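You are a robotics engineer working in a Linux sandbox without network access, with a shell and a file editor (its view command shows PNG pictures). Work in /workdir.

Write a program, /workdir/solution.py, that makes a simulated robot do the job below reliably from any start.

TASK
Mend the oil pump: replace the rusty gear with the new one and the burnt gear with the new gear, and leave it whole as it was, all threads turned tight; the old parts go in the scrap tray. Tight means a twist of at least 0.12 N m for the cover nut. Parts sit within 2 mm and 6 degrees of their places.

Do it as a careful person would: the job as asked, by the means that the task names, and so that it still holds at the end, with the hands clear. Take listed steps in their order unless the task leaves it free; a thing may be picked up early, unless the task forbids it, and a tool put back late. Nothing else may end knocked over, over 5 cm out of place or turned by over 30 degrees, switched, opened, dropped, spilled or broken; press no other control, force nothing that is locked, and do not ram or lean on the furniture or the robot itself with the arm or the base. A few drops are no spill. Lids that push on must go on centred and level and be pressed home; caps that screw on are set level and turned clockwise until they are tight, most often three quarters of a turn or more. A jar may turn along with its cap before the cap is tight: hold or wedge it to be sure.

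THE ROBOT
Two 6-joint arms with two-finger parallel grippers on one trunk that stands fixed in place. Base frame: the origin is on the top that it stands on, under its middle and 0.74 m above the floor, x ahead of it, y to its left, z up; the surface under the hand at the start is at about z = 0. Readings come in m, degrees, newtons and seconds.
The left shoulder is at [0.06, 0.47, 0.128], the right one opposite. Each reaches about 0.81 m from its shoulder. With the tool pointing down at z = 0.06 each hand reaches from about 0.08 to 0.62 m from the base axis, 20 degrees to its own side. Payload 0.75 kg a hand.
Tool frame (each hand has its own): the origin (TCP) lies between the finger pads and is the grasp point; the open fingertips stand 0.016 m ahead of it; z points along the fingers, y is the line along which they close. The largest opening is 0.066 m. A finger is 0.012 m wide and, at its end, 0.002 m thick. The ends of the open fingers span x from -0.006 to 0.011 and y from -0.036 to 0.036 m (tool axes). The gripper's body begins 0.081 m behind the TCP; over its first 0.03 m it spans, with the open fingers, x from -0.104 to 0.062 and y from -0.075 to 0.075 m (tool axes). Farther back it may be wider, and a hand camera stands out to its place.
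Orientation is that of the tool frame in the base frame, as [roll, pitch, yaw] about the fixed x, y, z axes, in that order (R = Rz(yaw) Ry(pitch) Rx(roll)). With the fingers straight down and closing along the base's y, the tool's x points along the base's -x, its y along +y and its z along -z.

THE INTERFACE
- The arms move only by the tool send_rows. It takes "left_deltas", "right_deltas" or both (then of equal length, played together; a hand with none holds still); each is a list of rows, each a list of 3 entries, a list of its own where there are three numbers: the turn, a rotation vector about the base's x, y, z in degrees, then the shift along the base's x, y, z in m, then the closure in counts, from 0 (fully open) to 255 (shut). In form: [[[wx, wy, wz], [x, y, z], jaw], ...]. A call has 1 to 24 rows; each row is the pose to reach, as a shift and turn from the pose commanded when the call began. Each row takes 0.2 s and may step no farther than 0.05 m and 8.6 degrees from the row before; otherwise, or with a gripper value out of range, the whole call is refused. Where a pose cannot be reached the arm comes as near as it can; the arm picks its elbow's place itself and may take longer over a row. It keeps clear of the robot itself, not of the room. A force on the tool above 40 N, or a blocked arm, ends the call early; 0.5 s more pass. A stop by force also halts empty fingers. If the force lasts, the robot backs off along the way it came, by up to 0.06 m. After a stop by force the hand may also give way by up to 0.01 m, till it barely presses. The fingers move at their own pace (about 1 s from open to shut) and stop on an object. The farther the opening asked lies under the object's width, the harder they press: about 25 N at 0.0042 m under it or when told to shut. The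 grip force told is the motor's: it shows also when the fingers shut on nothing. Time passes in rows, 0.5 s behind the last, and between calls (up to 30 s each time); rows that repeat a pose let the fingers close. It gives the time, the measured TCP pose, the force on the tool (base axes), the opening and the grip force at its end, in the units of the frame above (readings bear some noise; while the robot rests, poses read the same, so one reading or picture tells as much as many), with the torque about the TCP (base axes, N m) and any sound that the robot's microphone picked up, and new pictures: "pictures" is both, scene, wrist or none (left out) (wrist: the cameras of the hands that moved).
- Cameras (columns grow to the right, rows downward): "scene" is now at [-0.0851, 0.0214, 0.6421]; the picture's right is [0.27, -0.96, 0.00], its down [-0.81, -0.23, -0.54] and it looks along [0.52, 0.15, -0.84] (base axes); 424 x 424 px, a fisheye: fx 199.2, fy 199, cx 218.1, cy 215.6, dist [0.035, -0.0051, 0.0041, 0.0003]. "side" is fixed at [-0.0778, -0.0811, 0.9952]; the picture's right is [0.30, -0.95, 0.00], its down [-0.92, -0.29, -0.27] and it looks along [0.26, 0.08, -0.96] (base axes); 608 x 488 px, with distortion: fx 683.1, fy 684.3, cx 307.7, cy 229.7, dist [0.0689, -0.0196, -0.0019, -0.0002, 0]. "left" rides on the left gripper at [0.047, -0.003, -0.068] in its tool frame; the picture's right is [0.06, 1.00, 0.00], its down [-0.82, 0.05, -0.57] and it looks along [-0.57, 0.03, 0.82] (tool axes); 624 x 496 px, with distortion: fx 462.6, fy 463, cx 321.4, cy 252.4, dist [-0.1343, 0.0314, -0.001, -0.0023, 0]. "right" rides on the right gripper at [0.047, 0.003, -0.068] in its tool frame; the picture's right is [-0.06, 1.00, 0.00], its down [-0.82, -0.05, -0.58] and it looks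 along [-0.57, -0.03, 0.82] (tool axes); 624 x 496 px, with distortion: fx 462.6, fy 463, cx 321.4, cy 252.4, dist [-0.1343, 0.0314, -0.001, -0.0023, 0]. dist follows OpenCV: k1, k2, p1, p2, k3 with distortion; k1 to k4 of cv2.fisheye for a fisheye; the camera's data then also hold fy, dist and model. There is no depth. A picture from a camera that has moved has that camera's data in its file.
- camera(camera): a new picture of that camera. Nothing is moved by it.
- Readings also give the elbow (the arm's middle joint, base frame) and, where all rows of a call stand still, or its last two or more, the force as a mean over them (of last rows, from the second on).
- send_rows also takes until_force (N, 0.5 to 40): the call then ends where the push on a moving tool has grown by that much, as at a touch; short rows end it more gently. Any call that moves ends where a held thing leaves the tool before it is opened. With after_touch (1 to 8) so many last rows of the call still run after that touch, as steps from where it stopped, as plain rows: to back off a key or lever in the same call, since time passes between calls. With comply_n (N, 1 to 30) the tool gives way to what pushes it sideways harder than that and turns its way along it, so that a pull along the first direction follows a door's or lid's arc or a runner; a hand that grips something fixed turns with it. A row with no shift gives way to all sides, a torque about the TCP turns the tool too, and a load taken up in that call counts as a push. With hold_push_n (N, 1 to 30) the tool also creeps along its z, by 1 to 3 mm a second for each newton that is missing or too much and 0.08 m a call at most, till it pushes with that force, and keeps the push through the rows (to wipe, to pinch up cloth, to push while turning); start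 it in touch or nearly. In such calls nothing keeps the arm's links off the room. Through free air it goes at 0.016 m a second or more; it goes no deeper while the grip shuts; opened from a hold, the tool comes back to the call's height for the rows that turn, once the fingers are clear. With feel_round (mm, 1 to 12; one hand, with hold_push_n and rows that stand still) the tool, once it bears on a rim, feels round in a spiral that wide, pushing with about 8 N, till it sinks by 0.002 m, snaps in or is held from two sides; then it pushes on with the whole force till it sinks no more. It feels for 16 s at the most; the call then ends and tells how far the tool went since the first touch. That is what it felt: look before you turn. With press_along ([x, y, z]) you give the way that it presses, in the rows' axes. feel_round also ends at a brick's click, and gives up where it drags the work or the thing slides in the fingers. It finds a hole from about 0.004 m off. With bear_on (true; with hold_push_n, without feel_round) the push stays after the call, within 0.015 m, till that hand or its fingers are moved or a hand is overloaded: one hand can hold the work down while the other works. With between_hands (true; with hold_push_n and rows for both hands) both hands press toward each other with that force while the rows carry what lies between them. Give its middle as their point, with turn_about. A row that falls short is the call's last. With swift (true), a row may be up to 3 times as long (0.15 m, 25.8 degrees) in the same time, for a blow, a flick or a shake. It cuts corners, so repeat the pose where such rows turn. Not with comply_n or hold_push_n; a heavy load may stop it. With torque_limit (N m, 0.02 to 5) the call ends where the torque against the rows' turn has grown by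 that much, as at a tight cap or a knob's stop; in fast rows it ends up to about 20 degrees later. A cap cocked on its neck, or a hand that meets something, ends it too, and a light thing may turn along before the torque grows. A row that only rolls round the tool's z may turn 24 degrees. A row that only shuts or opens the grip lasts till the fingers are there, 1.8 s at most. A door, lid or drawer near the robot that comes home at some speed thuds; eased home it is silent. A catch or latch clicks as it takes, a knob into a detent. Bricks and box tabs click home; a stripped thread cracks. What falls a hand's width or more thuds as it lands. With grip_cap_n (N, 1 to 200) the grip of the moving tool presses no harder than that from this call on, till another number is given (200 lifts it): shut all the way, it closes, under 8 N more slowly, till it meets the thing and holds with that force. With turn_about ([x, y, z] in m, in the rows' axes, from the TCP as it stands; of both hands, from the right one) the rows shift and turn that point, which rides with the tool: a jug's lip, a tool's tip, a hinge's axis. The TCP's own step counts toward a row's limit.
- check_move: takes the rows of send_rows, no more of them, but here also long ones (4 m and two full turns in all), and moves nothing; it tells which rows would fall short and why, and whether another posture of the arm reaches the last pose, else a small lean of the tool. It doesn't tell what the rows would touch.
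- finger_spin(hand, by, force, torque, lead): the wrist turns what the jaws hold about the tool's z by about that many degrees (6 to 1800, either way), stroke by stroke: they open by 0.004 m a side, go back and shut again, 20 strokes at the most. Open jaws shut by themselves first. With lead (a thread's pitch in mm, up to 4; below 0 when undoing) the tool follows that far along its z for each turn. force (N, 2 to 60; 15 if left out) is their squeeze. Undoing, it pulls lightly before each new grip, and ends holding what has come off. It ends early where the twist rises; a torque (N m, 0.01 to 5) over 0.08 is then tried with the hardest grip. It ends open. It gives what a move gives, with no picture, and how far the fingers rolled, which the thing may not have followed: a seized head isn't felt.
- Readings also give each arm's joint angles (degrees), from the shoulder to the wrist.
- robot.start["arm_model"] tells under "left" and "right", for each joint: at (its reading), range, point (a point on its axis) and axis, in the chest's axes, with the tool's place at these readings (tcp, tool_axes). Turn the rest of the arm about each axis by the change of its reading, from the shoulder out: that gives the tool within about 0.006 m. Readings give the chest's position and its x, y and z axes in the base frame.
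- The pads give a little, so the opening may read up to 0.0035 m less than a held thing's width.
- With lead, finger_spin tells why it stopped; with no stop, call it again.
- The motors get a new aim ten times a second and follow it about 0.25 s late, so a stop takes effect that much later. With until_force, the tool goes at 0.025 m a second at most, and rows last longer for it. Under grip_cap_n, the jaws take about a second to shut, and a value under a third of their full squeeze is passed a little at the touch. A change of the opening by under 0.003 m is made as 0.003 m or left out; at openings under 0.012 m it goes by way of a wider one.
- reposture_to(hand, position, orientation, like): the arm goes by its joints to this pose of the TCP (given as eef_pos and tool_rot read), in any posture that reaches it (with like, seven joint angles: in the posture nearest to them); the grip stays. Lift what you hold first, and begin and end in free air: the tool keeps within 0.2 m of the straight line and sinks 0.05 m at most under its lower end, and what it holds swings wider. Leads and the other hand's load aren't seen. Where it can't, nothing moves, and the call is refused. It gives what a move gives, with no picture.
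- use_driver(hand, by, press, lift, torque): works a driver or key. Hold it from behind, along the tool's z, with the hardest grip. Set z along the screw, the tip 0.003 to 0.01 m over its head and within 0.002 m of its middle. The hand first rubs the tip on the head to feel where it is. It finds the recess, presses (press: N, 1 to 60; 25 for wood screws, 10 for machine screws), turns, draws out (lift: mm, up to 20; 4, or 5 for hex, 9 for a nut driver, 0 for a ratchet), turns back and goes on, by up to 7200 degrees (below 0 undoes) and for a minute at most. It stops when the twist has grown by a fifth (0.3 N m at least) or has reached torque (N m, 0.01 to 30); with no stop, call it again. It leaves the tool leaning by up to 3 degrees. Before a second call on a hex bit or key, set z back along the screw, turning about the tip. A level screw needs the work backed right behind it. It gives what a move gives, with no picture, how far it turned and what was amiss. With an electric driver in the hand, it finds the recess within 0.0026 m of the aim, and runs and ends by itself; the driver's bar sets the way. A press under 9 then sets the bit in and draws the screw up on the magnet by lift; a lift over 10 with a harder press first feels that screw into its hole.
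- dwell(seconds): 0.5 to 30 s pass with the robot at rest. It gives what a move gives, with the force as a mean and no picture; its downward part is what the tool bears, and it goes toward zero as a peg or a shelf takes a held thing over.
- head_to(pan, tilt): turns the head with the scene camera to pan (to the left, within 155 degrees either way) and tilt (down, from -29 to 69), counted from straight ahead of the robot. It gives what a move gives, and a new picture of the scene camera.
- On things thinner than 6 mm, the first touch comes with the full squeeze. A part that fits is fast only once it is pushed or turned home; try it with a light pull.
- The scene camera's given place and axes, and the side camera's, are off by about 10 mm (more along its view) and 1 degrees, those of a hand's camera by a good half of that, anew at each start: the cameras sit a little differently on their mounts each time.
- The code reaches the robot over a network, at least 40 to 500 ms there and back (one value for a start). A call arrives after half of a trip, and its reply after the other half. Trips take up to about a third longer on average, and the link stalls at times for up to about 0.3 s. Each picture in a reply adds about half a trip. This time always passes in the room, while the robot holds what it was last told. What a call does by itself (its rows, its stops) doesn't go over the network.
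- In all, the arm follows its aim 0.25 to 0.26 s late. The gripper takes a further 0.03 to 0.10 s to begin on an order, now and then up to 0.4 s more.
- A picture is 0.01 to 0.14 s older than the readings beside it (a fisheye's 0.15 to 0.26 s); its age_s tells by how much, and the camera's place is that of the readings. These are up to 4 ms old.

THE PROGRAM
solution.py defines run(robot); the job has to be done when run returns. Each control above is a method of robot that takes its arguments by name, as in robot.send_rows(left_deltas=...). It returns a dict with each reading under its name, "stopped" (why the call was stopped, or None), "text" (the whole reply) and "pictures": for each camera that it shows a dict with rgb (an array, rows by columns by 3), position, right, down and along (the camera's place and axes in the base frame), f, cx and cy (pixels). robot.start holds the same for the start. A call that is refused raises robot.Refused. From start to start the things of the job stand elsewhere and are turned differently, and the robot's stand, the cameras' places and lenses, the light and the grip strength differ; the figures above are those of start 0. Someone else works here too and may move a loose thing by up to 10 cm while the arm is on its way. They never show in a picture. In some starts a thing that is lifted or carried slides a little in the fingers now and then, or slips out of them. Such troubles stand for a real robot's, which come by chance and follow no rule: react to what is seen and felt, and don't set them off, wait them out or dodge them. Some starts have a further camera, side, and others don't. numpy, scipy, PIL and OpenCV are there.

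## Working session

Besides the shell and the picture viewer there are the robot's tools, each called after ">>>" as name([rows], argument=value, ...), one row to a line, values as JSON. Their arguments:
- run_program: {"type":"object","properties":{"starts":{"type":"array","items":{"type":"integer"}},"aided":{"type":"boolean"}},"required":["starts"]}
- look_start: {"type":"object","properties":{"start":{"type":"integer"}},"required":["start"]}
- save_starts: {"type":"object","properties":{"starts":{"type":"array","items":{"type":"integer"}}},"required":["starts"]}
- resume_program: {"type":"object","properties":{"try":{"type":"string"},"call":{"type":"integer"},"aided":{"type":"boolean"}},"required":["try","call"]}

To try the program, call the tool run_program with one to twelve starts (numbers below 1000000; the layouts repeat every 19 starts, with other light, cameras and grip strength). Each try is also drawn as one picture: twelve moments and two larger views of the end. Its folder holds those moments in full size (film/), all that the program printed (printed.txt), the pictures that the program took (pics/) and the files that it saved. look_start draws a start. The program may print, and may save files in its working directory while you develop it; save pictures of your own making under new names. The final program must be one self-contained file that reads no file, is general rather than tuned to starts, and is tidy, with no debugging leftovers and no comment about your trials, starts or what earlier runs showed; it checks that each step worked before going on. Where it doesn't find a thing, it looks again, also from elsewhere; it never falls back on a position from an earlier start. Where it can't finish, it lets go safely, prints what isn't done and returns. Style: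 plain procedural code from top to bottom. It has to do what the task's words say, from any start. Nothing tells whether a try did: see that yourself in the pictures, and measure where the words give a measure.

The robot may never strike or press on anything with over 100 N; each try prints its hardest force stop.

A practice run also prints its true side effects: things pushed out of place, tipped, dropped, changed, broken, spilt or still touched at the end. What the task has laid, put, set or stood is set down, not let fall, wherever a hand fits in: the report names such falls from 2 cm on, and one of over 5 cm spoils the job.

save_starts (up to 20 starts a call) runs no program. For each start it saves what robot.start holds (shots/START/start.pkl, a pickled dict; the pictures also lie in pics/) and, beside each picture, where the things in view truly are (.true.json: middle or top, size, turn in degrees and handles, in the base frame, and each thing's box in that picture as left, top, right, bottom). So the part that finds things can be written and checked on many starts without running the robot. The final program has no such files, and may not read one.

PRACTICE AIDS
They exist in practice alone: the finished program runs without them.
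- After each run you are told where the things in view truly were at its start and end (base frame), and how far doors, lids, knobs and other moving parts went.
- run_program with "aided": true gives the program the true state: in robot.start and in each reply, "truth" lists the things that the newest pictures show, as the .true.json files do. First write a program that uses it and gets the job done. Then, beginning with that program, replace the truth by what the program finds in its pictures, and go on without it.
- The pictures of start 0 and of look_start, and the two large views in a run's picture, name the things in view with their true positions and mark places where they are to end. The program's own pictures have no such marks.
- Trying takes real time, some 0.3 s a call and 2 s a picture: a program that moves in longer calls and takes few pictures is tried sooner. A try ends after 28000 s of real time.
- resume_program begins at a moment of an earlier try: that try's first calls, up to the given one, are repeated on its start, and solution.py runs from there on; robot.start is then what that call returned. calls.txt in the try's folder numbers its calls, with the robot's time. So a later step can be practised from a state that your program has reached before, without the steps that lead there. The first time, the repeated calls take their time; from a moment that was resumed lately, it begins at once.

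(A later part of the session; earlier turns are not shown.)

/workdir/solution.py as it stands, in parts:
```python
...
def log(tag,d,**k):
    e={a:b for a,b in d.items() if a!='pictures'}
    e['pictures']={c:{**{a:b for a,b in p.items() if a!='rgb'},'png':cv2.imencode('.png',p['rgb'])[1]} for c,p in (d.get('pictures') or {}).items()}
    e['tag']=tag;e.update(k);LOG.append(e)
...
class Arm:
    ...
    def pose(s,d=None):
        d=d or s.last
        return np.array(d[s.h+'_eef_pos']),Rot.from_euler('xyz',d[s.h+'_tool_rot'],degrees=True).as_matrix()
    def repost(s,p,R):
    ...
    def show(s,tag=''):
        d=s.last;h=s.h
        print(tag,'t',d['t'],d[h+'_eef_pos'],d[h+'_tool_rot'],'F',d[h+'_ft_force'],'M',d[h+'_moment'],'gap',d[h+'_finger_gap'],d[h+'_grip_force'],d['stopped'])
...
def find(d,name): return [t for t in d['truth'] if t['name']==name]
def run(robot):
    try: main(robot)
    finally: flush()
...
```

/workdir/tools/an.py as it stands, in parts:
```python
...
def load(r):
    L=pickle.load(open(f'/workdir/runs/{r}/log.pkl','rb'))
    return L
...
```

```bash
cd /workdir
mkdir -p src exp; cat > src/10_base.py <<'E'
"""Mends the oil pump with the right arm, guided by its hand camera."""
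import itertools

import cv2
import numpy as np
from scipy.optimize import least_squares
from scipy.spatial.transform import Rotation

MM = 0.001
DEG = np.pi / 180
X, Y, Z = np.eye(3)
DOWN = np.diag([-1.0, 1.0, -1.0])


class Stuck(Exception):
    """A step that could not be done."""


# ---------------------------------------------------------------- poses

def unit(v):
    return v / np.maximum(np.linalg.norm(v, axis=-1, keepdims=True), 1e-12)


def turn(vector):
    return cv2.Rodrigues(np.asarray(vector, float))[0]


def turn_of(matrix):
    return Rotation.from_matrix(matrix).as_rotvec()


def pose(position=(0, 0, 0), axes=np.eye(3)):
    result = np.eye(4)
    result[:3, :3], result[:3, 3] = axes, position
    return result


def flat_pose(x, y, z=0.0, yaw=0.0):
    return pose((x, y, z), turn(yaw * Z))


def inverse(frame):
    return pose(-frame[:3, :3].T @ frame[:3, 3], frame[:3, :3].T)


def apply(frame, points):
    return np.asarray(points) @ frame[:3, :3].T + frame[:3, 3]


def nudged(frame, change):
    """The frame shifted by change[:3] and turned about its own origin by change[3:]."""
    return pose(frame[:3, 3] + change[:3], turn(change[3:]) @ frame[:3, :3])


def shifted(frame, shift):
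    return pose(frame[:3, 3] + shift, frame[:3, :3])


def difference(frame, origin):
    return np.r_[frame[:3, 3] - origin[:3, 3], turn_of(frame[:3, :3] @ origin[:3, :3].T)]


def yaw_of(frame):
    return np.arctan2(frame[1, 0], frame[0, 0])


def tilt_of(frame):
    return np.arccos(np.clip(frame[2, 2], -1, 1))


def wrap(angle, period=2 * np.pi):
    return (angle + period / 2) % period - period / 2


def hand_pose(position, yaw, lean=0.0):
    """Fingers down; the camera looks toward yaw, and lean swings the fingers that way."""
    return pose(position, turn(yaw * Z) @ turn(-lean * Y) @ DOWN)


def hand_yaw(tool):
    return np.arctan2(-tool[0, 1], tool[1, 1])


def heading(yaw):
    return np.array([np.cos(yaw), np.sin(yaw), 0.0])


E
cat > src/20_arm.py <<'E'
# ---------------------------------------------------------------- the arm

JOINTS = [0, 1, 3, 4, 5, 6]
SLACK = np.array([0.08, 0.55, 0.15, 0.10, 0.10, 0.12]) * DEG    # half the dead band of each joint
SAG = np.array([0.0, -1.0, -0.45, 0.0, 0.0, 0.0]) * DEG         # command minus reading, at rest
FULL_GAP = 66 * MM
TIP = 16 * MM


def make_arm(robot, hand):
    start = robot.start
    model, chest = start["arm_model"][hand], np.array(start["chest position"])
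    arm = dict(robot=robot, hand=hand, jaw=0, slack=np.zeros(6), offsets=np.zeros(6), rise=0.0, held=None,
               zero=np.radians(model["at"])[JOINTS], limits=np.radians(model["range"])[JOINTS],
               points=np.array(model["point"])[JOINTS] + chest, axes=unit(np.array(model["axis"])[JOINTS]),
               tool=pose(model["tcp"] + chest, Rotation.from_matrix(np.transpose(model["tool_axes"])).as_matrix()))
    take_reading(arm, start)
    arm["aim"] = arm["q"] + SAG
    arm["mount"] = arm["told_mount"] = inverse(read_pose(arm)) @ camera_pose(start["pictures"][hand])
    return arm


def camera_pose(picture):
    axes = np.transpose([picture["right"], picture["down"], picture["along"]])
    return pose(picture["position"], Rotation.from_matrix(axes).as_matrix())


def read_pose(arm):
    reply, hand = arm["reply"], arm["hand"]
    return pose(reply[hand + "_eef_pos"], Rotation.from_euler("xyz", reply[hand + "_tool_rot"], True).as_matrix())


def take_reading(arm, reply):
    arm["reply"] = reply
    arm["q"] = solve(arm, read_pose(arm), np.radians(reply[arm["hand"] + "_joint angles"])[JOINTS])
    arm["gap"] = reply[arm["hand"] + "_finger_gap"]


def chain(arm, q):
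    """The tool's pose at these joint angles, and its Jacobian."""
    frame, axes, points = np.eye(4), [], []
    for axis, point, angle in zip(arm["axes"], arm["points"], q - arm["zero"]):
        axes.append(frame[:3, :3] @ axis)
        points.append(apply(frame, point))
        step = turn(axis * angle)
        frame = frame @ pose(point - step @ point, step)
    frame = frame @ arm["tool"]
    return frame, np.vstack([np.cross(axes, frame[:3, 3] - points).T, np.transpose(axes)])


def solve(arm, goal, q):
    for _ in range(60):
        frame, jacobian = chain(arm, q)
        miss = difference(goal, frame)
        if np.abs(miss).max() < 1e-6:
            break
        step = np.linalg.solve(jacobian.T @ jacobian + 1e-6 * np.eye(6), jacobian.T @ miss)
        q = q + step * min(1.0, 0.3 / max(np.abs(step).max(), 1e-9))
    return q


def tool_at(arm, q=None):
    """Where the tool truly is at these joint readings."""
    return shifted(chain(arm, (arm["q"] if q is None else q) + arm["offsets"])[0], arm["rise"] * Z)


def joints_near(arm, goal, q):
    return solve(arm, shifted(goal, -arm["rise"] * Z), q + arm["offsets"]) - arm["offsets"]


def joints_for(arm, goal):
    """The joint readings, elbow up, that bring the tool to a pose; None if it is out of reach."""
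    wrist = goal[:3, 3] - 0.2 * goal[:3, 2] - arm["points"][1]
    if not 0.19 < np.linalg.norm(wrist) < 0.598:
        return None
    start = arm["tool"][:3, 3] - arm["points"][1]
    swing = wrap(np.arctan2(wrist[1], wrist[0]) - np.arctan2(start[1], start[0]))
    waist = arm["zero"][0] + swing * arm["axes"][0, 2]
    q = np.r_[waist, 20 * DEG, 70 * DEG, 0, 90 * DEG, 0]
    q[5] = turn_of(tool_at(arm, q)[:3, :3].T @ goal[:3, :3]) @ tool_at(arm, q)[:3, :3].T @ chain(arm, q)[1][3:, 5]
    q = joints_near(arm, goal, q)
    q[5] = wrap(q[5])
    inside = (q > arm["limits"][:, 0] + 4 * DEG).all() and (q < arm["limits"][:, 1] - 4 * DEG).all()
    return q if inside and np.abs(difference(tool_at(arm, q), goal)).max() < 1e-4 else None


def send(arm, aims, **options):
    """Plays joint aims as rows, and keeps track of where each joint stands in its dead band."""
    for first in range(0, len(aims), 24):
        part, before = aims[first:first + 24], arm["q"]
        origin = chain(arm, arm["aim"])[0]
        changes = [difference(chain(arm, q)[0], origin) for q in part]
        rows = [[np.degrees(c[3:]).tolist(), c[:3].tolist(), arm["jaw"]] for c in changes]
        take_reading(arm, arm["robot"].send_rows(**{arm["hand"] + "_deltas": rows}, **options))
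        arm["slack"] = np.clip(arm["slack"] + (part[-1] - arm["aim"]) - (arm["q"] - before), -SLACK, SLACK)
        arm["aim"] = part[-1]
        if arm["reply"]["stopped"]:
            forget_aim(arm)
            return False
    return True


def forget_aim(arm):
    arm["aim"], arm["slack"] = arm["q"] + SAG, np.zeros(6)


def aim_for(arm, q, dead=0.04 * DEG):
    """The aim that takes the joints from where they are to q, across their dead bands."""
    miss = q - arm["q"]
    way = np.sign(miss) * (np.abs(miss) > dead)
    return arm["aim"] + miss + way * (SLACK - way * arm["slack"])


def glide(arm, goal, step=0.035):
    """Moves the tool on a straight line through free air."""
    end = joints_for(arm, goal)
    if end is None:
        raise Stuck("a place is out of reach")
    begin, start = arm["q"], tool_at(arm)
    swing = np.abs(end - begin)
    count = int(max(np.linalg.norm(goal[:3, 3] - start[:3, 3]) / step, (swing[0] + swing[3:].sum()) / (7 * DEG),
                    np.linalg.norm(difference(goal, start)[3:]) / (6.5 * DEG))) + 1
    lag = aim_for(arm, end, 0.3 * DEG) - end
    aims = []
    for share in np.arange(1, count + 1) / count:
        q = begin + share * (end - begin)
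        place = pose(start[:3, 3] + share * (goal[:3, 3] - start[:3, 3]), tool_at(arm, q)[:3, :3])
        on_line = joints_near(arm, place, q)
        aims.append((on_line if np.abs(on_line - q).max() < 0.7 else q) + lag)
    if not send(arm, aims):
        raise Stuck("the arm met something on its way")
    arm["aim"] = arm["q"] + np.clip(arm["aim"] - arm["q"], SAG - 1.2 * DEG, SAG + 1.2 * DEG)


def miss_at(arm, goal, reach=TIP):
    """How far the point this far ahead of the TCP is from where it would be at the goal."""
    return apply(goal, reach * Z) - apply(tool_at(arm), reach * Z)


def settle(arm, goal, within=0.4 * MM, reach=TIP, tries=14):
    """Brings the tool onto a pose close by in short corrections."""
    q = joints_near(arm, goal, arm["q"])
    for _ in range(tries):
        miss = miss_at(arm, goal, reach)
        askew = np.linalg.norm(difference(goal, tool_at(arm))[3:])
        if np.hypot(*miss[:2]) < within and abs(miss[2]) < 2 * within and askew < 0.4 * DEG + within / 0.1:
            return True
        send(arm, [aim_for(arm, arm["q"] + 0.75 * (q - arm["q"]))])
    return False


def go(arm, goal, within=1.5 * MM, reach=TIP):
    glide(arm, goal)
    return settle(arm, goal, within, reach)


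def set_gap(arm, gap, **options):
    arm["jaw"] = int(np.clip(round(255 * (1 - gap / FULL_GAP)), 0, 255))
    send(arm, [arm["aim"]] * 2, **options)


E
cat > src/30_vision.py <<'E'
# ---------------------------------------------------------------- pictures

def project(view, points):
    """Pixels of points of the world."""
    local = apply(inverse(view["pose"]), points)
    k = view["dist"]
    if view["model"] == "fisheye":
        off = np.maximum(np.hypot(local[..., 0], local[..., 1]), 1e-9)
        angle = np.arctan2(off, local[..., 2])
        scale = angle * np.polyval([k[3], k[2], k[1], k[0], 1], angle ** 2) / off
        u, v = local[..., 0] * scale, local[..., 1] * scale
    else:
        depth = np.maximum(local[..., 2], 0.7 * np.hypot(local[..., 0], local[..., 1]) + 1e-6)
        x, y = local[..., 0] / depth, local[..., 1] / depth
        r = x * x + y * y
        scale = 1 + r * (k[0] + r * (k[1] + r * k[4]))
        u = x * scale + 2 * k[2] * x * y + k[3] * (r + 2 * x * x)
        v = y * scale + k[2] * (r + 2 * y * y) + 2 * k[3] * x * y
    return np.stack([view["f"] * u + view["cx"], view["fy"] * v + view["cy"]], -1)


def rays(view, pixels):
    matrix = np.array([[view["f"], 0, view["cx"]], [0, view["fy"], view["cy"]], [0, 0, 1.0]])
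    undistort = cv2.fisheye.undistortPoints if view["model"] == "fisheye" else cv2.undistortPoints
    flat = undistort(np.array(pixels, float).reshape(-1, 1, 2), matrix, np.array(view["dist"], float)).reshape(-1, 2)
    return np.c_[flat, np.ones(len(flat))] @ view["pose"][:3, :3].T


def on_level(view, pixels, height):
    """The points at this height that these pixels show."""
    ways, eye = rays(view, pixels), view["pose"][:3, 3]
    return eye + ways * ((height - eye[2]) / np.minimum(ways[:, 2:], -0.05))


def sample(image, pixels):
    pixels = np.asarray(pixels, np.float32)
    return cv2.remap(image, pixels[..., 0], pixels[..., 1], cv2.INTER_LINEAR, borderMode=cv2.BORDER_REPLICATE)


def make_view(picture, frame):
    view = dict(picture, pose=frame)
    view["smooth"] = cv2.GaussianBlur(picture["rgb"].astype(np.float32), (0, 0), 0.7)
    red, green, blue = cv2.split(view["smooth"])
    view["layers"] = dict(red=red, blue=blue, grey=(red + green + blue) / 3,
                          warm=100 + 200 * (red - blue) / (red + blue + 20))
    view["hidden"] = np.zeros(red.shape, np.uint8)
    return view


def look(arm):
    """A picture of the hand camera, with its true pose and with the fingers masked."""
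    reply = arm["robot"].camera(camera=arm["hand"])
    if arm["hand"] + "_eef_pos" in reply:
        take_reading(arm, reply)
    view = make_view(reply["pictures"][arm["hand"]], np.eye(4))
    view.update(q=arm["q"], gap=arm["gap"])
    return place_view(arm, view)


def place_view(arm, view):
    view["tool"] = tool_at(arm, view["q"])
    view["pose"] = view["tool"] @ arm["mount"]
    view["hidden"][:] = 0
    for side in (-1, 1):
        tip, heel, inner, outer = finger_corners(view["gap"], side)
        bend = tip + 1.3 * (outer - tip)
        corners = project(view, apply(view["tool"], [bend, tip, heel, inner]))
        edge = corners[0, 0] + 700 * side
        low = corners[2] + 3 * (corners[3] - corners[2])
        outline = np.vstack([[edge, corners[0, 1] - 45], corners[:3], low, [edge, low[1]]]).astype(np.int32)
        cv2.fillPoly(view["hidden"], [outline], 1)
        cv2.polylines(view["hidden"], [outline], True, 1, 12)
    return view


def cover_up(view, mask, points, margin=4):
    """Adds the outline of a convex thing to a mask."""
    hull = cv2.convexHull(project(view, points).astype(np.int32))
    cv2.fillConvexPoly(mask, hull, 1)
    if margin:
        cv2.polylines(mask, [hull], True, 1, 2 * margin)
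    return mask


def in_sight(view, points, mask):
    pixels = project(view, points)
    seen = ((pixels > 4) & (pixels < np.array(mask.shape[::-1]) - 5)).all(1)
    column, row = pixels[seen].round().astype(int).T
    seen[seen] = mask[row, column] == 0
    return seen


# ---------------------------------------------------------------- fitting shapes to the edges in pictures
# A shape is a function of the eye's place in the thing's frame. It gives groups of edge points, each with its
# direction (the thing lies to the left), the layer that shows it, the sign of the step in that layer from
# outside to inside (0 for either) and the convex solids that may hide it.

def ring(centre, radius, height, count=24, phase=0.0):
    angles = phase + np.arange(count) * 2 * np.pi / count
    return np.c_[centre[0] + radius * np.cos(angles), centre[1] + radius * np.sin(angles), np.full(count, height)]


def box(centre, half_x, half_y, height):
    return np.array([[centre[0] + a * half_x, centre[1] + b * half_y, height]
                     for a, b in ((1, 1), (-1, 1), (-1, -1), (1, -1))])


def post(centre, radius, low, high):
    return np.vstack([ring(centre, radius, low, 12), ring(centre, radius, high, 12)])


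def along(corners, spacing, closed=True):
    """Points and directions along the sides of a polygon."""
    points, ways = [], []
    for a, b in zip(corners if closed else corners[:-1], np.roll(corners, -1, 0)):
        count = max(1, int(np.linalg.norm(b - a) / spacing))
        points.append(a + (0.05 + 0.9 * (np.arange(count)[:, None] + 0.5) / count) * (b - a))
        ways.append(np.tile(unit(b - a), (count, 1)))
    return np.vstack(points), np.vstack(ways)


def around(centre, radius, height, count=24):
    return ring(centre, radius, height, count), ring((0, 0), 1, 0, count, np.pi / 2)


def facing(edge, eye, sign, least=0.0):
    """The part of a level edge whose wall faces the eye (sign 1) or is turned from it (sign -1)."""
    points, ways = edge
    keep = sign * (np.cross(ways, Z) * unit(eye - points)).sum(1) > least
    return points[keep], ways[keep]


def edges(edge, layer, sign, behind=()):
    return dict(points=edge[0], ways=edge[1], layer=layer, sign=sign, behind=behind)


def edge_profiles(view, shape, frame, span):
    """For each visible edge point: the point, its pixel, its normal and the contrast across it at each offset."""
    offsets = np.arange(-span - 1, span + 1.01, 0.5)
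    found, masks = [], {}
    for group in shape(apply(inverse(frame), view["pose"][:3, 3])):
        if id(group["behind"]) not in masks:
            mask = view["hidden"].copy()
            for solid in group["behind"]:
                cover_up(view, mask, apply(frame, solid))
            masks[id(group["behind"])] = mask
        seen = in_sight(view, apply(frame, group["points"]), masks[id(group["behind"])])
        if not seen.any():
            continue
        points = group["points"][seen]
        pixels = project(view, apply(frame, points))
        ways = unit(project(view, apply(frame, points + 1e-4 * group["ways"][seen])) - pixels)
        normals = np.c_[-ways[:, 1], ways[:, 0]]
        spots = pixels[:, None] + offsets[None, :, None] * normals[:, None]
        values = sum(sample(view["layers"][group["layer"]], spots + k * ways[:, None]) for k in (-1.5, 0, 1.5)) / 3
        steps = (values[:, :-4] - values[:, 4:]) / ((values[:, :-4] + values[:, 4:]) / 2 + 15)
        found.append((points, pixels, normals, steps * group["sign"] if group["sign"] else np.abs(steps)))
    if not found:
        return np.zeros((0, 3)), np.zeros((0, 2)), np.zeros((0, 2)), np.zeros((0, len(offsets) - 4))
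    return [np.concatenate(part) for part in zip(*found)]


def edge_matches(view, shape, frame, span):
    """Edge points, the pixels where the picture shows them, their normals, and how many were looked for."""
    points, pixels, normals, steps = edge_profiles(view, shape, frame, span)
    offsets = np.arange(-span, span + 0.01, 0.5)[1:-1]
    middle = steps[:, 1:-1]
    peaks = (middle >= steps[:, :-2]) & (middle > steps[:, 2:]) & (middle > 0.04)
    scores = np.where(peaks, np.abs(middle) ** 0.7 * np.exp(-0.8 * (offsets / span) ** 2), 0)
    keep = np.flatnonzero(scores.max(1, initial=0) > 0)
    best = scores[keep].argmax(1)
    a, b, c = (steps[keep, best + k] for k in range(3))
    shift = offsets[best] + 0.25 * (a - c) / np.minimum(a - 2 * b + c, -1e-6)
    return points[keep], pixels[keep] + shift[:, None] * normals[keep], normals[keep], len(points)


def slide(view, shape, frame, span):
    """The shift across the line of sight, of up to span pixels, that best lays the shape on the picture."""
    points, _, normals, steps = edge_profiles(view, shape, frame, span)
    if len(points) < 8:
        return np.zeros(3)
    steps = cv2.dilate(np.clip(steps, 0, 0.25).astype(np.float32), np.ones((1, 7)))
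    steps = cv2.blur(steps, (5, 1))
    grid = np.mgrid[-span:span + 1, -span:span + 1].reshape(2, -1).T
    grid = grid[np.hypot(*grid.T) <= span]
    columns = np.clip((2 * (grid @ normals.T + span)).round().astype(int), 0, steps.shape[1] - 1)
    best = grid[steps[np.arange(len(points)), columns].sum(1).argmax()]
    depth = apply(inverse(view["pose"]) @ frame, points)[:, 2].mean()
    return view["pose"][:3, :2] @ best * depth / view["f"]


def fit(views, shape, guess, spread, spans=(8, 5, 3, 3), start=None):
    """The pose of a thing from its edges. spread: how far off the guess may be, in the thing's own axes.

    Gives the pose, the share and number of edge points that it explains, and the fit's information matrix."""
    frame = guess if start is None else start
    spread = np.maximum(np.array(spread, float), 1e-6)
    share, count, information = 0.0, 0, np.zeros((6, 6))
    for span in spans:
        matches = [edge_matches(view, shape, frame, span) for view in views]
        if sum(len(match[0]) for match in matches) < 6:
            return dict(pose=frame, share=0.0, count=0, information=np.zeros((6, 6)))

        def misses(trial):
            return np.concatenate([((project(view, apply(trial, points)) - pixels) * normals).sum(1)
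                                   for view, (points, pixels, normals, _) in zip(views, matches)])

        for _ in range(4):
            miss = misses(frame)
            slopes = np.transpose([misses(frame @ nudged(np.eye(4), 1e-6 * d)) - miss for d in np.eye(6)]) / 1e-6
            weights = 1 / (1 + (miss / (span / 4)) ** 2) ** 2
            information = slopes.T @ (slopes * weights[:, None])
            strayed = difference(inverse(guess) @ frame, np.eye(4))
            step = np.linalg.solve(information + np.diag(spread ** -2), slopes.T @ (weights * miss) + strayed / spread ** 2)
            frame = frame @ nudged(np.eye(4), -step)
        count = int((np.abs(misses(frame)) < 1.2).sum())
        share = count / sum(match[3] for match in matches)
    return dict(pose=frame, share=share, count=count, information=information)


E
cat > src/40_shapes.py <<'E'
# ---------------------------------------------------------------- the shapes of the things
# The pump's frame stands on the bench under the middle of its plate, with x toward the single stud.

STUDS = np.array([[-30, 47], [-30, -47], [42, 0]]) * MM
PLATE_TOP = 9.6 * MM
COVER_FOOT, COVER_TOP, BOSS_TOP = 48 * MM, 56 * MM, 73 * MM
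NUT_HEIGHT, NUT_CORNER, NUT_FLANGE, NUT_BORE = 13 * MM, 8.27 * MM, 9 * MM, 4.27 * MM
BOLTS = [((57.9, 72.9), -39), ((57.9, -72.9), -1), ((-57.9, 72.9), 1), ((-57.9, -72.9), -19)]
HALF_OUTLINE = np.array([[49.6, 7.1], [20.6, 38.4], [11.2, 44.6], [-27.6, 57.1], [-37.4, 54.4], [-40.8, 47]]) * MM
OUTLINE = np.c_[np.vstack([HALF_OUTLINE, HALF_OUTLINE[::-1] * [1, -1]]), np.zeros(12)]
PORTS = np.vstack([box((-46 * MM, 0), 8 * MM, 12 * MM, z) for z in (15 * MM, 40 * MM)])


def finger_corners(gap, side):
    """In the tool's frame: both corners of a fingertip, a point on its inner edge and one on its outer edge."""
    corners = np.array([[8.8, 0.0, 16.17], [-1.42, -0.14, 15.83], [-18.16, 4.6, -30], [13.6, 13.35, -10]]) * MM
    return (corners + gap / 2 * Y) * [1, side, 1]


def finger_shape(gap):
    groups = []
    for side in (-1, 1):
        tip, heel, inner, outer = finger_corners(gap, side)
        points, ways = along(np.array([outer, tip, heel, inner]), 1.5 * MM, closed=False)
        groups.append(edges((points, side * ways), "grey", -1))
    return lambda eye: groups


def plate_edges(eye):
    behind = [np.vstack([1.04 * OUTLINE + z * Z for z in (PLATE_TOP, COVER_TOP)]), PORTS,
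              np.vstack([post(stud, NUT_FLANGE, COVER_TOP, BOSS_TOP) for stud in STUDS])]
    groups = [edges(facing(along(box((0, 0), 69.57 * MM, 84.57 * MM, PLATE_TOP), 5 * MM), eye, -1), "blue", -1, behind),
              edges(along(box((-61.96 * MM, 0), 5.68 * MM, 30.16 * MM, PLATE_TOP), 3 * MM), "red", 1, behind)]
    for centre, phase in BOLTS:
        head = ring(np.array(centre) * MM, 7.13 * MM, 14.83 * MM, 6, phase * DEG)
        groups.append(edges(along(head, 2.3 * MM), "red", 1, behind))
    return groups


def cover_edges(eye):
    behind = [post(stud, NUT_FLANGE, COVER_TOP, COVER_TOP + NUT_HEIGHT) for stud in STUDS]
    behind.append(np.vstack([box((0, 0), 12 * MM, 30 * MM, z) for z in (COVER_TOP, BOSS_TOP)]))
    return [edges(facing(along(OUTLINE + COVER_TOP * Z, 3.5 * MM), eye, -1, 0.1), "red", 1, behind)]


def closed_pump_shape(eye):
    bores = [edges(around(stud, NUT_BORE, COVER_TOP + NUT_HEIGHT, 16), "grey", -1) for stud in STUDS]
    return plate_edges(eye) + cover_edges(eye) + bores


E
cat > src/50_calib.py <<'E'
# ---------------------------------------------------------------- calibration against the pump and the fingers

def brass_spots(view):
    """Middles and areas of the brass patches in a picture."""
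    red, green, blue = cv2.split(cv2.GaussianBlur(view["smooth"], (0, 0), 0.7) + 5)
    mask = ((blue < 0.6 * red) & (green > 0.52 * red) & (blue < 0.78 * green) & (red > 45)).astype(np.uint8)
    mask = cv2.morphologyEx(mask, cv2.MORPH_CLOSE, np.ones((5, 5)))
    spots = []
    for contour in cv2.findContours(mask, cv2.RETR_EXTERNAL, cv2.CHAIN_APPROX_NONE)[0]:
        moments = cv2.moments(cv2.convexHull(contour))
        if moments["m00"] > 60:
            spots.append([moments["m10"] / moments["m00"], moments["m01"] / moments["m00"], moments["m00"]])
    return np.reshape(spots, (-1, 3))


def spot_pump(view):
    """The pump's pose from the triangle of its nuts, confirmed by its edges; None if it is not in the picture."""
    spots = brass_spots(view)
    places = on_level(view, spots[:, :2], 0.064) if len(spots) else []
    nuts = np.c_[STUDS, np.full(3, 0.064)]
    best = None
    for trio in itertools.permutations(range(len(spots)), 3):
        a, b, c = places[list(trio)]
        sides = np.linalg.norm([a - b, a - c, b - c], axis=1) / [0.094, 0.086, 0.086]
        if np.abs(sides - 1).max() > 0.25 or np.cross(b - a, c - a)[2] < 0:
            continue
        yaw = np.arctan2(*(a - b)[1::-1]) - np.pi / 2
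        guess = flat_pose(*((a + b + c) / 3 + 0.006 * heading(yaw))[:2], 0, yaw)
        change = least_squares(lambda d: np.r_[(project(view, apply(nudged(guess, d), nuts)) - spots[list(trio), :2]).ravel(),
                                               d[2] / 0.02, d[3:5] / 0.08], np.zeros(6)).x
        found = fit([view], closed_pump_shape, nudged(guess, change), [0.02] * 3 + [0.1] * 3, (16, 12, 8, 5, 3, 3))
        if found["share"] > 0.7 and found["count"] > 100 and (best is None or found["count"] > best["count"]):
            best = found
    return best


def measure_fingers(arm, view):
    """The camera's pose in the tool's frame, as the fingers' edges show it."""
    bare = dict(view, hidden=np.zeros_like(view["hidden"]), pose=np.eye(4))
    shape, guess = finger_shape(view["gap"]), inverse(arm["mount"])
    start = shifted(guess, slide(bare, shape, guess, 70))
    found = fit([bare], shape, guess, [0.01] * 3 + [0.012] * 3, (20, 12, 6, 3, 3), start)
    if found["share"] > 0.6:
        arm["finger_sights"].append(found)


def root(information, floor):
    """Weights for a measured pose, whose errors are at least those of the floor."""
    spread = np.linalg.inv(information + 1e-3 * np.eye(6)) + np.diag(np.square(floor))
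    return np.linalg.cholesky(np.linalg.inv(spread)).T


def note_pump(arm, view, found):
    arm["pump_sights"].append((view["q"], inverse(view["pose"]) @ found["pose"],
                               root(found["information"], [0.15 * MM] * 3 + [0.08 * DEG] * 3)))


def calibrate(arm, pump):
    """Fits the joints' offsets, the camera's mount and the pump's pose to all that was seen; gives the pump's pose."""
    fingers = [(found["pose"], root(found["information"], [0.15 * MM] * 3 + [0.2 * DEG] * 3))
               for found in arm["finger_sights"]]
    spread = np.r_[np.full(5, 2.5 * DEG), 3 * MM, np.full(3, 6 * MM), np.full(3, 0.6 * DEG), 1, 1, 10]

    def adopt(values):
        arm["offsets"], arm["rise"] = np.r_[0, values[:5]], values[5]
        arm["mount"] = nudged(arm["told_mount"], values[6:12])
        return flat_pose(pump[0, 3] + values[12], pump[1, 3] + values[13], 0, yaw_of(pump) + values[14])

    def misses(values):
        trial, parts = adopt(values), [values / spread]
        for q, seen, weights in arm["pump_sights"]:
            parts.append(weights @ difference(inverse(tool_at(arm, q) @ arm["mount"] @ seen) @ trial, np.eye(4)))
        for seen, weights in fingers:
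            parts.append(weights @ difference(inverse(arm["mount"] @ seen), np.eye(4)))
        return np.concatenate(parts)

    start = np.r_[arm["offsets"][1:], arm["rise"], difference(arm["mount"], arm["told_mount"]), 0, 0, 0]
    result = least_squares(misses, start, x_scale=np.minimum(spread, 0.02), loss="soft_l1", f_scale=2.5)
    arm["misfit"] = np.sqrt(np.mean(result.fun[15:] ** 2))
    return adopt(result.x)


def calibrate_at_pump(arm, near):
    arm["pump_sights"], arm["finger_sights"] = [], []
    go(arm, hand_pose((near[0] - 0.07, near[1], 0.21), 0), 5 * MM)
    for gap in (40 * MM, FULL_GAP):
        set_gap(arm, gap)
        view = look(arm)
        measure_fingers(arm, view)
    arm["mount"] = inverse(arm["finger_sights"][-1]["pose"])
    found = spot_pump(place_view(arm, view))
    note_pump(arm, view, found)
    pump = calibrate(arm, found["pose"])
    for yaw, back, height, lean in ((0, 40, 150, 0), (30, 40, 160, 0), (70, 30, 150, 0), (100, 10, 140, -12),
                                    (45, -20, 150, -20), (0, 0, 140, -12), (-35, 40, 150, 0), (-65, 30, 160, 0),
                                    (0, 60, 130, 8)):
        go(arm, hand_pose(pump[:3, 3] - back * MM * heading(yaw * DEG) + height * MM * Z, yaw * DEG, lean * DEG), 5 * MM)
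        view = look(arm)
        start = shifted(pump, slide(view, closed_pump_shape, pump, 20))
        found = fit([view], closed_pump_shape, pump, [0.01] * 3 + [0.05] * 3, (10, 6, 4, 3), start)
        trace("calib", yaw, difference(found["pose"], pump) * [1e3, 1e3, 1e3, 57, 57, 57], found["share"], found["count"])
        if found["share"] > 0.65 and found["count"] > 70:
            note_pump(arm, view, found)
            pump = calibrate(arm, pump)
    trace("calibrated", np.degrees(arm["offsets"]), arm["rise"], arm["mount"][:3, 3] * 1e3, pump[:2, 3], yaw_of(pump) / DEG, arm["misfit"])
    return pump


E
cat > src/dev.py <<'E'
# ================= dev only
import pickle, os, traceback
np.set_printoptions(precision=2, suppress=True, linewidth=220)
LOG = []
CALLS = [0]
def trace(*a):
    s = ' '.join(('%.3f' % x) if isinstance(x, (float, np.floating)) else str(x) for x in a)
    print('[%d|%d]' % (CALLS[0], len(LOG) - 1), s)
class Proxy:
    def __init__(s, r):
        s._r = r; s.start = r.start; s.Refused = r.Refused; s._log('start', {}, r.start)
    def _log(s, name, k, d):
        e = {a: b for a, b in d.items() if a != 'pictures'}
        e['pictures'] = {c: {**{a: b for a, b in p.items() if a != 'rgb'}, 'png': cv2.imencode('.jpg', p['rgb'], [cv2.IMWRITE_JPEG_QUALITY, 97, cv2.IMWRITE_JPEG_SAMPLING_FACTOR, cv2.IMWRITE_JPEG_SAMPLING_FACTOR_444])[1]} for c, p in (d.get('pictures') or {}).items()}
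        e['tag'] = name; e['args'] = k; e['call'] = CALLS[0]; LOG.append(e)
    def __getattr__(s, name):
        def f(**k):
            d = getattr(s._r, name)(**k); CALLS[0] += 1; s._log(name, k, d); return d
        return f
CHECK = {}
def strip(x):
    if isinstance(x, dict): return {k: strip(v) for k, v in x.items() if k not in ('robot', 'pictures', 'rgb', 'smooth', 'layers', 'hidden')}
    if isinstance(x, list): return [strip(v) for v in x]
    return x.copy() if isinstance(x, np.ndarray) else x
def checkpoint(name, job):
    CHECK[name] = (CALLS[0], strip(job)); trace('CHECKPOINT', name)
def restore(robot):
    CALLS[0], job = pickle.loads(__import__('base64').b64decode(STATE))
    job['arm']['robot'] = robot; take_reading(job['arm'], robot.start); return job
def state(arm, tag=''):
    r = arm['reply']; h = arm['hand']; t = tool_at(arm)
    trace(tag, 'tip', apply(t, TIP * Z) * 1e3, 'yaw %.1f tilt %.1f' % (hand_yaw(t) / DEG, 180 - tilt_of(t) / DEG), 'gap %.1f' % (arm['gap'] * 1e3), r[h + '_grip_force'], 'F', r[h + '_ft_force'], 'Mz', r[h + '_moment'][2], r['stopped'])
def extra(arm):
    keep = [l for l in arm['reply']['text'].split('\n') if not l.startswith(('left', 'right_', 'chest', 'head', 't:', 'right joints'))]
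    trace('TEXT', ' / '.join(keep))
def run(robot):
    robot = Proxy(robot)
    try: main(robot)
    except Exception: traceback.print_exc(file=__import__('sys').stdout)
    finally:
        pickle.dump(LOG, open('log.pkl', 'wb')); pickle.dump(CHECK, open('check.pkl', 'wb'))
E
cat > tools/build.py <<'E'
# build.py exp/x.py [run checkpoint]   -> solution.py (dev build)
import sys,glob,pickle,base64
s=''.join(open(f).read() for f in sorted(glob.glob('/workdir/src/[0-9]*.py')))
s=s.replace('\ndef run(robot):','\ndef run_final(robot):')
s+=open('/workdir/src/dev.py').read()+open(sys.argv[1]).read()
if len(sys.argv)>2:
    c=pickle.load(open(f'/workdir/runs/{sys.argv[2]}/check.pkl','rb'))[sys.argv[3]]
    s+='\nSTATE=%r\n'%base64.b64encode(pickle.dumps(c)); print('resume call',c[0])
open('/workdir/solution.py','w').write(s); compile(s,'solution.py','exec')
E
cat > exp/e1.py <<'E'
def main(robot):
    arm=make_arm(robot,'right'); left=make_arm(robot,'left')
    c=[t for t in robot.start['truth'] if t['name']=='pump cover'][0]['centre']
    glide(left,hand_pose((0.3,0.42,0.3),0))
    take_reading(arm,left['reply'])
    pump=calibrate_at_pump(arm,c)
    job=dict(arm=arm,pump=pump)
    checkpoint('cal',job)
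    for k in range(3):
        s=apply(pump,np.r_[STUDS[k],0])
        set_gap(arm,24*MM)
        n=CALLS[0]; ok=go(arm,hand_pose(s+(0.078+TIP)*Z,0),0.3*MM); state(arm,'hover %s %d'%(ok,CALLS[0]-n))
        trace(s*1e3)
        v=look(arm)
        f=fit([v],closed_pump_shape,pump,[.002]*3+[.003]*3);trace(difference(f['pose'],pump)*[1e3,1e3,1e3,57,57,57],f['share'],f['count'])
    for h in (0.074,0.070,0.066,0.063,0.0605):
        n=CALLS[0]; ok=settle(arm,hand_pose(s+(h+TIP)*Z,0),0.4*MM); state(arm,'down %s %d'%(ok,CALLS[0]-n))
    look(arm)
    checkpoint('atnut',job)
    set_gap(arm,0);state(arm,'shut');look(arm)
    for i in range(5):
        take_reading(arm,robot.finger_spin(hand='right',by=-360,lead=-1.25,force=25)); forget_aim(arm); state(arm,'spin'); extra(arm); look(arm)
        trace([t for t in arm['reply'].get('truth',[]) if t['name']=='cover nut'])
        if arm['gap']<0.017: break
E
python tools/build.py exp/e1.py
```

```text
(no output)
```

>>> run_program(starts=[2], aided=true)

```text
start 2: the program ran to its end; ended at 17 s after 14 calls; force stops 0; side effects: none; picture: runs/007_start2/film.png
truly, at the start (base frame, m): new gear middle [0.267, -0.372, 0.026], turned -173.0 degrees; new gear middle [0.379, -0.22, 0.026], turned -47.0 degrees; pump cover middle [0.236, -0.02, 0.061], turned -90.0 degrees; cover nut middle [0.2, 0.027, 0.063], turned -90.0 degrees; cover nut middle [0.2, -0.067, 0.063], turned -90.0 degrees; cover nut middle [0.272, -0.02, 0.063], turned -90.0 degrees; scrap tray top [0.193, 0.185, 0.004], turned -69.0 degrees; leaflet middle [0.483, 0.081, 0.133], turned -91.0 degrees; scrap tray middle [0.193, 0.185, 0.014], turned -69.0 degrees; gear rack middle [0.295, -0.24, 0.01], turned -90.0 degrees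; spanner middle [0.5, -0.42, 0.004], turned -30.0 degrees
truly, at the end (base frame, m): new gear middle [0.267, -0.372, 0.026], turned -173.0 degrees; new gear middle [0.379, -0.22, 0.026], turned -47.0 degrees; pump cover middle [0.236, -0.02, 0.061], turned -90.0 degrees; cover nut middle [0.2, 0.027, 0.063], turned -90.0 degrees; cover nut middle [0.2, -0.067, 0.063], turned -90.0 degrees; cover nut middle [0.272, -0.02, 0.063], turned -90.0 degrees; scrap tray top [0.193, 0.185, 0.004], turned -69.0 degrees; gear rack middle [0.295, -0.24, 0.01], turned -90.0 degrees; scrap tray middle [0.193, 0.185, 0.014], turned -69.0 degrees; leaflet middle [0.483, 0.081, 0.133], turned -91.0 degrees
[8|8] calib 0 [-0.77  0.78 -0.3  -0.01 -0.02  0.03] 0.914 191
[10|10] calib 30 [ 0.26 -0.21 -0.06 -0.09 -0.05 -0.07] 0.967 177
[12|12] calib 70 [ 0.25 -0.48 -0.36 -0.01  0.1   0.01] 0.938 167
[14|14] calib 100 [-0.    0.29 -0.43  0.16 -0.1   0.03] 0.970 197
Traceback (most recent call last):
  File "solution.py", line 665, in run
    try: main(robot)
         ~~~~^^^^^^^
  File "solution.py", line 674, in main
    pump=calibrate_at_pump(arm,c)
  File "solution.py", line 616, in calibrate_at_pump
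    go(arm, hand_pose(pump[:3, 3] - back * MM * heading(yaw * DEG) + height * MM * Z, yaw * DEG, lean * DEG), 5 * MM)
    ~~^^^^^^^^^^^^^^^^^^^^^^^^^^^^^^^^^^^^^^^^^^^^^^^^^^^^^^^^^^^^^^^^^^^^^^^^^^^^^^^^^^^^^^^^^^^^^^^^^^^^^^^^^^^^^^^
  File "solution.py", line 241, in go
    glide(arm, goal)
    ~~~~~^^^^^^^^^^^
  File "solution.py", line 206, in glide
    raise Stuck("a place is out of reach")
<run_path>.Stuck: a place is out of reach
```

```bash
cd /workdir; python - <<'E'
s=open('src/50_calib.py').read()
s=s.replace("""        go(arm, hand_pose(pump[:3, 3] - back * MM * heading(yaw * DEG) + height * MM * Z, yaw * DEG, lean * DEG), 5 * MM)
""","""        goal = hand_pose(pump[:3, 3] - back * MM * heading(yaw * DEG) + height * MM * Z, yaw * DEG, lean * DEG)
        if joints_for(arm, goal) is None:
            continue
        glide(arm, goal)
""").replace("(100, 10, 140, -12)","(100, 10, 140, 12)").replace("(45, -20, 150, -20)","(55, 0, 140, 20)")
open('src/50_calib.py','w').write(s)
E
python tools/build.py exp/e1.py
```

```text
(no output)
```

>>> run_program(starts=[2], aided=true)

```text
start 2: the program ran to its end; ended at 207 s after 138 calls; force stops 0; side effects: op nut2 is still touched; picture: runs/008_start2/film.png
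truly, at the start (base frame, m): new gear middle [0.267, -0.372, 0.026], turned -173.0 degrees; new gear middle [0.379, -0.22, 0.026], turned -47.0 degrees; pump cover middle [0.236, -0.02, 0.061], turned -90.0 degrees; cover nut middle [0.2, 0.027, 0.063], turned -90.0 degrees; cover nut middle [0.2, -0.067, 0.063], turned -90.0 degrees; cover nut middle [0.272, -0.02, 0.063], turned -90.0 degrees; scrap tray top [0.193, 0.185, 0.004], turned -69.0 degrees; leaflet middle [0.483, 0.081, 0.133], turned -91.0 degrees; scrap tray middle [0.193, 0.185, 0.014], turned -69.0 degrees; gear rack middle [0.295, -0.24, 0.01], turned -90.0 degrees; spanner middle [0.5, -0.42, 0.004], turned -30.0 degrees
truly, at the end (base frame, m): new gear middle [0.267, -0.372, 0.026], turned -173.0 degrees; new gear middle [0.379, -0.22, 0.026], turned -47.0 degrees; pump cover middle [0.236, -0.02, 0.061], turned -90.0 degrees; cover nut middle [0.2, 0.027, 0.063], turned -90.0 degrees; cover nut middle [0.2, -0.067, 0.063], turned -90.0 degrees; cover nut middle [0.272, -0.02, 0.065], turned 157.0 degrees; scrap tray top [0.193, 0.185, 0.004], turned -69.0 degrees; gear rack middle [0.295, -0.24, 0.01], turned -90.0 degrees; leaflet middle [0.483, 0.081, 0.133], turned -91.0 degrees; scrap tray middle [0.193, 0.185, 0.014], turned -69.0 degrees
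gap 24.4 0.000 F [-0.5, -1.9, -0.7] Mz 0.000 None
[40|40] [190.01  36.12   0.  ]
[41|41] [-0.    0.16 -0.27 -0.06  0.02  0.12] 0.918 78
[51|51] hover True 9 tip [192.72 -57.89  77.8 ] yaw 0.1 tilt 0.1 gap 24.4 0.100 F [1.2, 0.8, -2.4] Mz 0.020 None
[51|51] [192.71 -57.85   0.  ]
[52|52] [-0.59 -0.28 -0.2  -0.    0.15 -0.02] 0.825 66
[68|68] hover False 15 tip [262.46  -8.17  78.9 ] yaw -0.1 tilt 0.2 gap 24.4 0.000 F [-3.4, -5.5, -2.0] Mz 0.020 None
[68|68] [263.33  -8.79   0.  ]
[69|69] [ 0.23 -0.3  -1.03 -0.    0.1   0.03] 0.845 82
[83|83] down False 14 tip [263.78  -9.77  74.06] yaw 0.1 tilt 0.2 gap 24.4 0.100 F [-2.7, -6.2, -0.6] Mz 0.020 None
[90|90] down True 7 tip [263.19  -8.99  70.38] yaw 0.1 tilt 0.2 gap 24.4 0.100 F [-2.5, -6.9, -1.8] Mz 0.050 None
[104|104] down False 14 tip [263.38  -8.58  66.79] yaw -0.3 tilt 0.2 gap 24.4 0.100 F [-1.9, -4.1, -0.7] Mz 0.000 None
[118|118] down False 14 tip [263.05  -9.28  61.99] yaw 0.0 tilt 0.2 gap 24.4 0.000 F [3.4, 6.7, 0.0] Mz -0.010 None
[131|131] down True 13 tip [263.07  -8.88  59.71] yaw -0.1 tilt 0.1 gap 24.4 0.100 F [-2.2, -4.9, -0.8] Mz 0.000 None
[132|132] CHECKPOINT atnut
[133|133] shut tip [263.27  -9.4   59.5 ] yaw 0.0 tilt 0.2 gap 13.2 29.700 F [-0.8, -0.2, 4.1] Mz 0.030 None
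[135|135] spin tip [263.6   -8.84  62.8 ] yaw 178.4 tilt 0.3 gap 42.2 0.000 F [2.2, 3.3, 0.4] Mz 0.010 None
[135|135] TEXT fingers rolled: -360.0 / strokes: 4
[136|136] [{'name': 'cover nut', 'centre': [0.2, 0.027, 0.063], 'size': [0.018, 0.018, 0.013], 'yaw': -90.0, 'tilt': 0, 'foot_top_z': [0.056, 0.069]}, {'name': 'cover nut', 'centre': [0.2, -0.067, 0.063], 'size': [0.018, 0.018, 0.013], 'yaw': -90.0, 'tilt': 0, 'foot_top_z': [0.056, 0.069]}, {'name': 'cover nut', 'centre': [0.272, -0.02, 0.064], 'size': [0.018, 0.018, 0.013], 'yaw': -93.0, 'tilt': 0, 'foot_top_z': [0.058, 0.071]}]
[137|137] spin tip [271.8  -19.26  61.51] yaw 120.6 tilt 1.7 gap 0.0 9.600 F [0.1, -0.2, 1.0] Mz 0.040 the grip shut on nothing
[137|137] TEXT fingers rolled: -220.0 / strokes: 2 / stopped: the grip shut on nothing
[138|138] [{'name': 'cover nut', 'centre': [0.2, 0.027, 0.063], 'size': [0.018, 0.018, 0.013], 'yaw': -90.0, 'tilt': 0, 'foot_top_z': [0.056, 0.069]}, {'name': 'cover nut', 'centre': [0.2, -0.067, 0.063], 'size': [0.018, 0.018, 0.013], 'yaw': -90.0, 'tilt': 0, 'foot_top_z': [0.056, 0.069]}, {'name': 'cover nut', 'centre': [0.272, -0.02, 0.065], 'size': [0.018, 0.018, 0.013], 'yaw': 157.0, 'tilt': 0, 'foot_top_z': [0.058, 0.071]}]
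```

```bash
cd /workdir; cut -c1-400 runs/008_start2/printed.txt
```

```text
[8|8] calib 0 [-0.26  0.69 -0.61  0.1  -0.1   0.05] 0.930 198
[10|10] calib 30 [ 0.24 -0.25 -0.31 -0.16  0.02 -0.08] 0.967 178
[12|12] calib 70 [ 0.01 -0.72 -0.56 -0.1   0.02 -0.07] 0.957 176
[14|14] calib 100 [-0.15  0.5  -0.69  0.03 -0.12 -0.05] 0.953 141
[16|16] calib 55 [-0.29  0.39  0.03  0.04  0.19  0.08] 0.938 91
[18|18] calib 0 [ 0.14 -0.17 -0.05 -0.03  0.09 -0.04] 0.966 173
[20|20] calib -35 [-0.68  0.1   0.06  0.1   0.2   0.02] 0.974 185
[22|22] calib -65 [-0.33 -0.31  0.24 -0.09  0.22  0.05] 0.984 182
[24|24] calib 0 [ 0.49  0.49 -0.27  0.23 -0.05  0.07] 0.873 172
[24|24] calibrated [ 0.   -0.11  0.4   4.96 -1.43 -0.96] 0.001 [ 40.73   4.42 -71.12] [ 0.22 -0.01] 1.649 0.960
[24|24] CHECKPOINT cal
[40|40] hover False 15 tip [189.3   35.87  76.57] yaw 0.0 tilt 0.0 gap 24.4 0.000 F [-0.5, -1.9, -0.7] Mz 0.000 None
[40|40] [190.01  36.12   0.  ]
[41|41] [-0.    0.16 -0.27 -0.06  0.02  0.12] 0.918 78
[51|51] hover True 9 tip [192.72 -57.89  77.8 ] yaw 0.1 tilt 0.1 gap 24.4 0.100 F [1.2, 0.8, -2.4] Mz 0.020 None
[51|51] [192.71 -57.85   0.  ]
[52|52] [-0.59 -0.28 -0.2  -0.    0.15 -0.02] 0.825 66
[68|68] hover False 15 tip [262.46  -8.17  78.9 ] yaw -0.1 tilt 0.2 gap 24.4 0.000 F [-3.4, -5.5, -2.0] Mz 0.020 None
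[68|68] [263.33  -8.79   0.  ]
[69|69] [ 0.23 -0.3  -1.03 -0.    0.1   0.03] 0.845 82
[83|83] down False 14 tip [263.78  -9.77  74.06] yaw 0.1 tilt 0.2 gap 24.4 0.100 F [-2.7, -6.2, -0.6] Mz 0.020 None
[90|90] down True 7 tip [263.19  -8.99  70.38] yaw 0.1 tilt 0.2 gap 24.4 0.100 F [-2.5, -6.9, -1.8] Mz 0.050 None
[104|104] down False 14 tip [263.38  -8.58  66.79] yaw -0.3 tilt 0.2 gap 24.4 0.100 F [-1.9, -4.1, -0.7] Mz 0.000 None
[118|118] down False 14 tip [263.05  -9.28  61.99] yaw 0.0 tilt 0.2 gap 24.4 0.000 F [3.4, 6.7, 0.0] Mz -0.010 None
[131|131] down True 13 tip [263.07  -8.88  59.71] yaw -0.1 tilt 0.1 gap 24.4 0.100 F [-2.2, -4.9, -0.8] Mz 0.000 None
[132|132] CHECKPOINT atnut
[133|133] shut tip [263.27  -9.4   59.5 ] yaw 0.0 tilt 0.2 gap 13.2 29.700 F [-0.8, -0.2, 4.1] Mz 0.030 None
[135|135] spin tip [263.6   -8.84  62.8 ] yaw 178.4 tilt 0.3 gap 42.2 0.000 F [2.2, 3.3, 0.4] Mz 0.010 None
[135|135] TEXT fingers rolled: -360.0 / strokes: 4
[136|136] [{'name': 'cover nut', 'centre': [0.2, 0.027, 0.063], 'size': [0.018, 0.018, 0.013], 'yaw': -90.0, 'tilt': 0, 'foot_top_z': [0.056, 0.069]}, {'name': 'cover nut', 'centre': [0.2, -0.067, 0.063], 'size': [0.018, 0.018, 0.013], 'yaw': -90.0, 'tilt': 0, 'foot_top_z': [0.056, 0.069]}, {'name': 'cover nut', 'centre': [0.272, -0.02, 0.064], 'size': [0.018, 0.018, 0.013], 'yaw': -93.0, 'tilt': 
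[137|137] spin tip [271.8  -19.26  61.51] yaw 120.6 tilt 1.7 gap 0.0 9.600 F [0.1, -0.2, 1.0] Mz 0.040 the grip shut on nothing
[137|137] TEXT fingers rolled: -220.0 / strokes: 2 / stopped: the grip shut on nothing
[138|138] [{'name': 'cover nut', 'centre': [0.2, 0.027, 0.063], 'size': [0.018, 0.018, 0.013], 'yaw': -90.0, 'tilt': 0, 'foot_top_z': [0.056, 0.069]}, {'name': 'cover nut', 'centre': [0.2, -0.067, 0.063], 'size': [0.018, 0.018, 0.013], 'yaw': -90.0, 'tilt': 0, 'foot_top_z': [0.056, 0.069]}, {'name': 'cover nut', 'centre': [0.272, -0.02, 0.065], 'size': [0.018, 0.018, 0.013], 'yaw': 157.0, 'tilt': 
```

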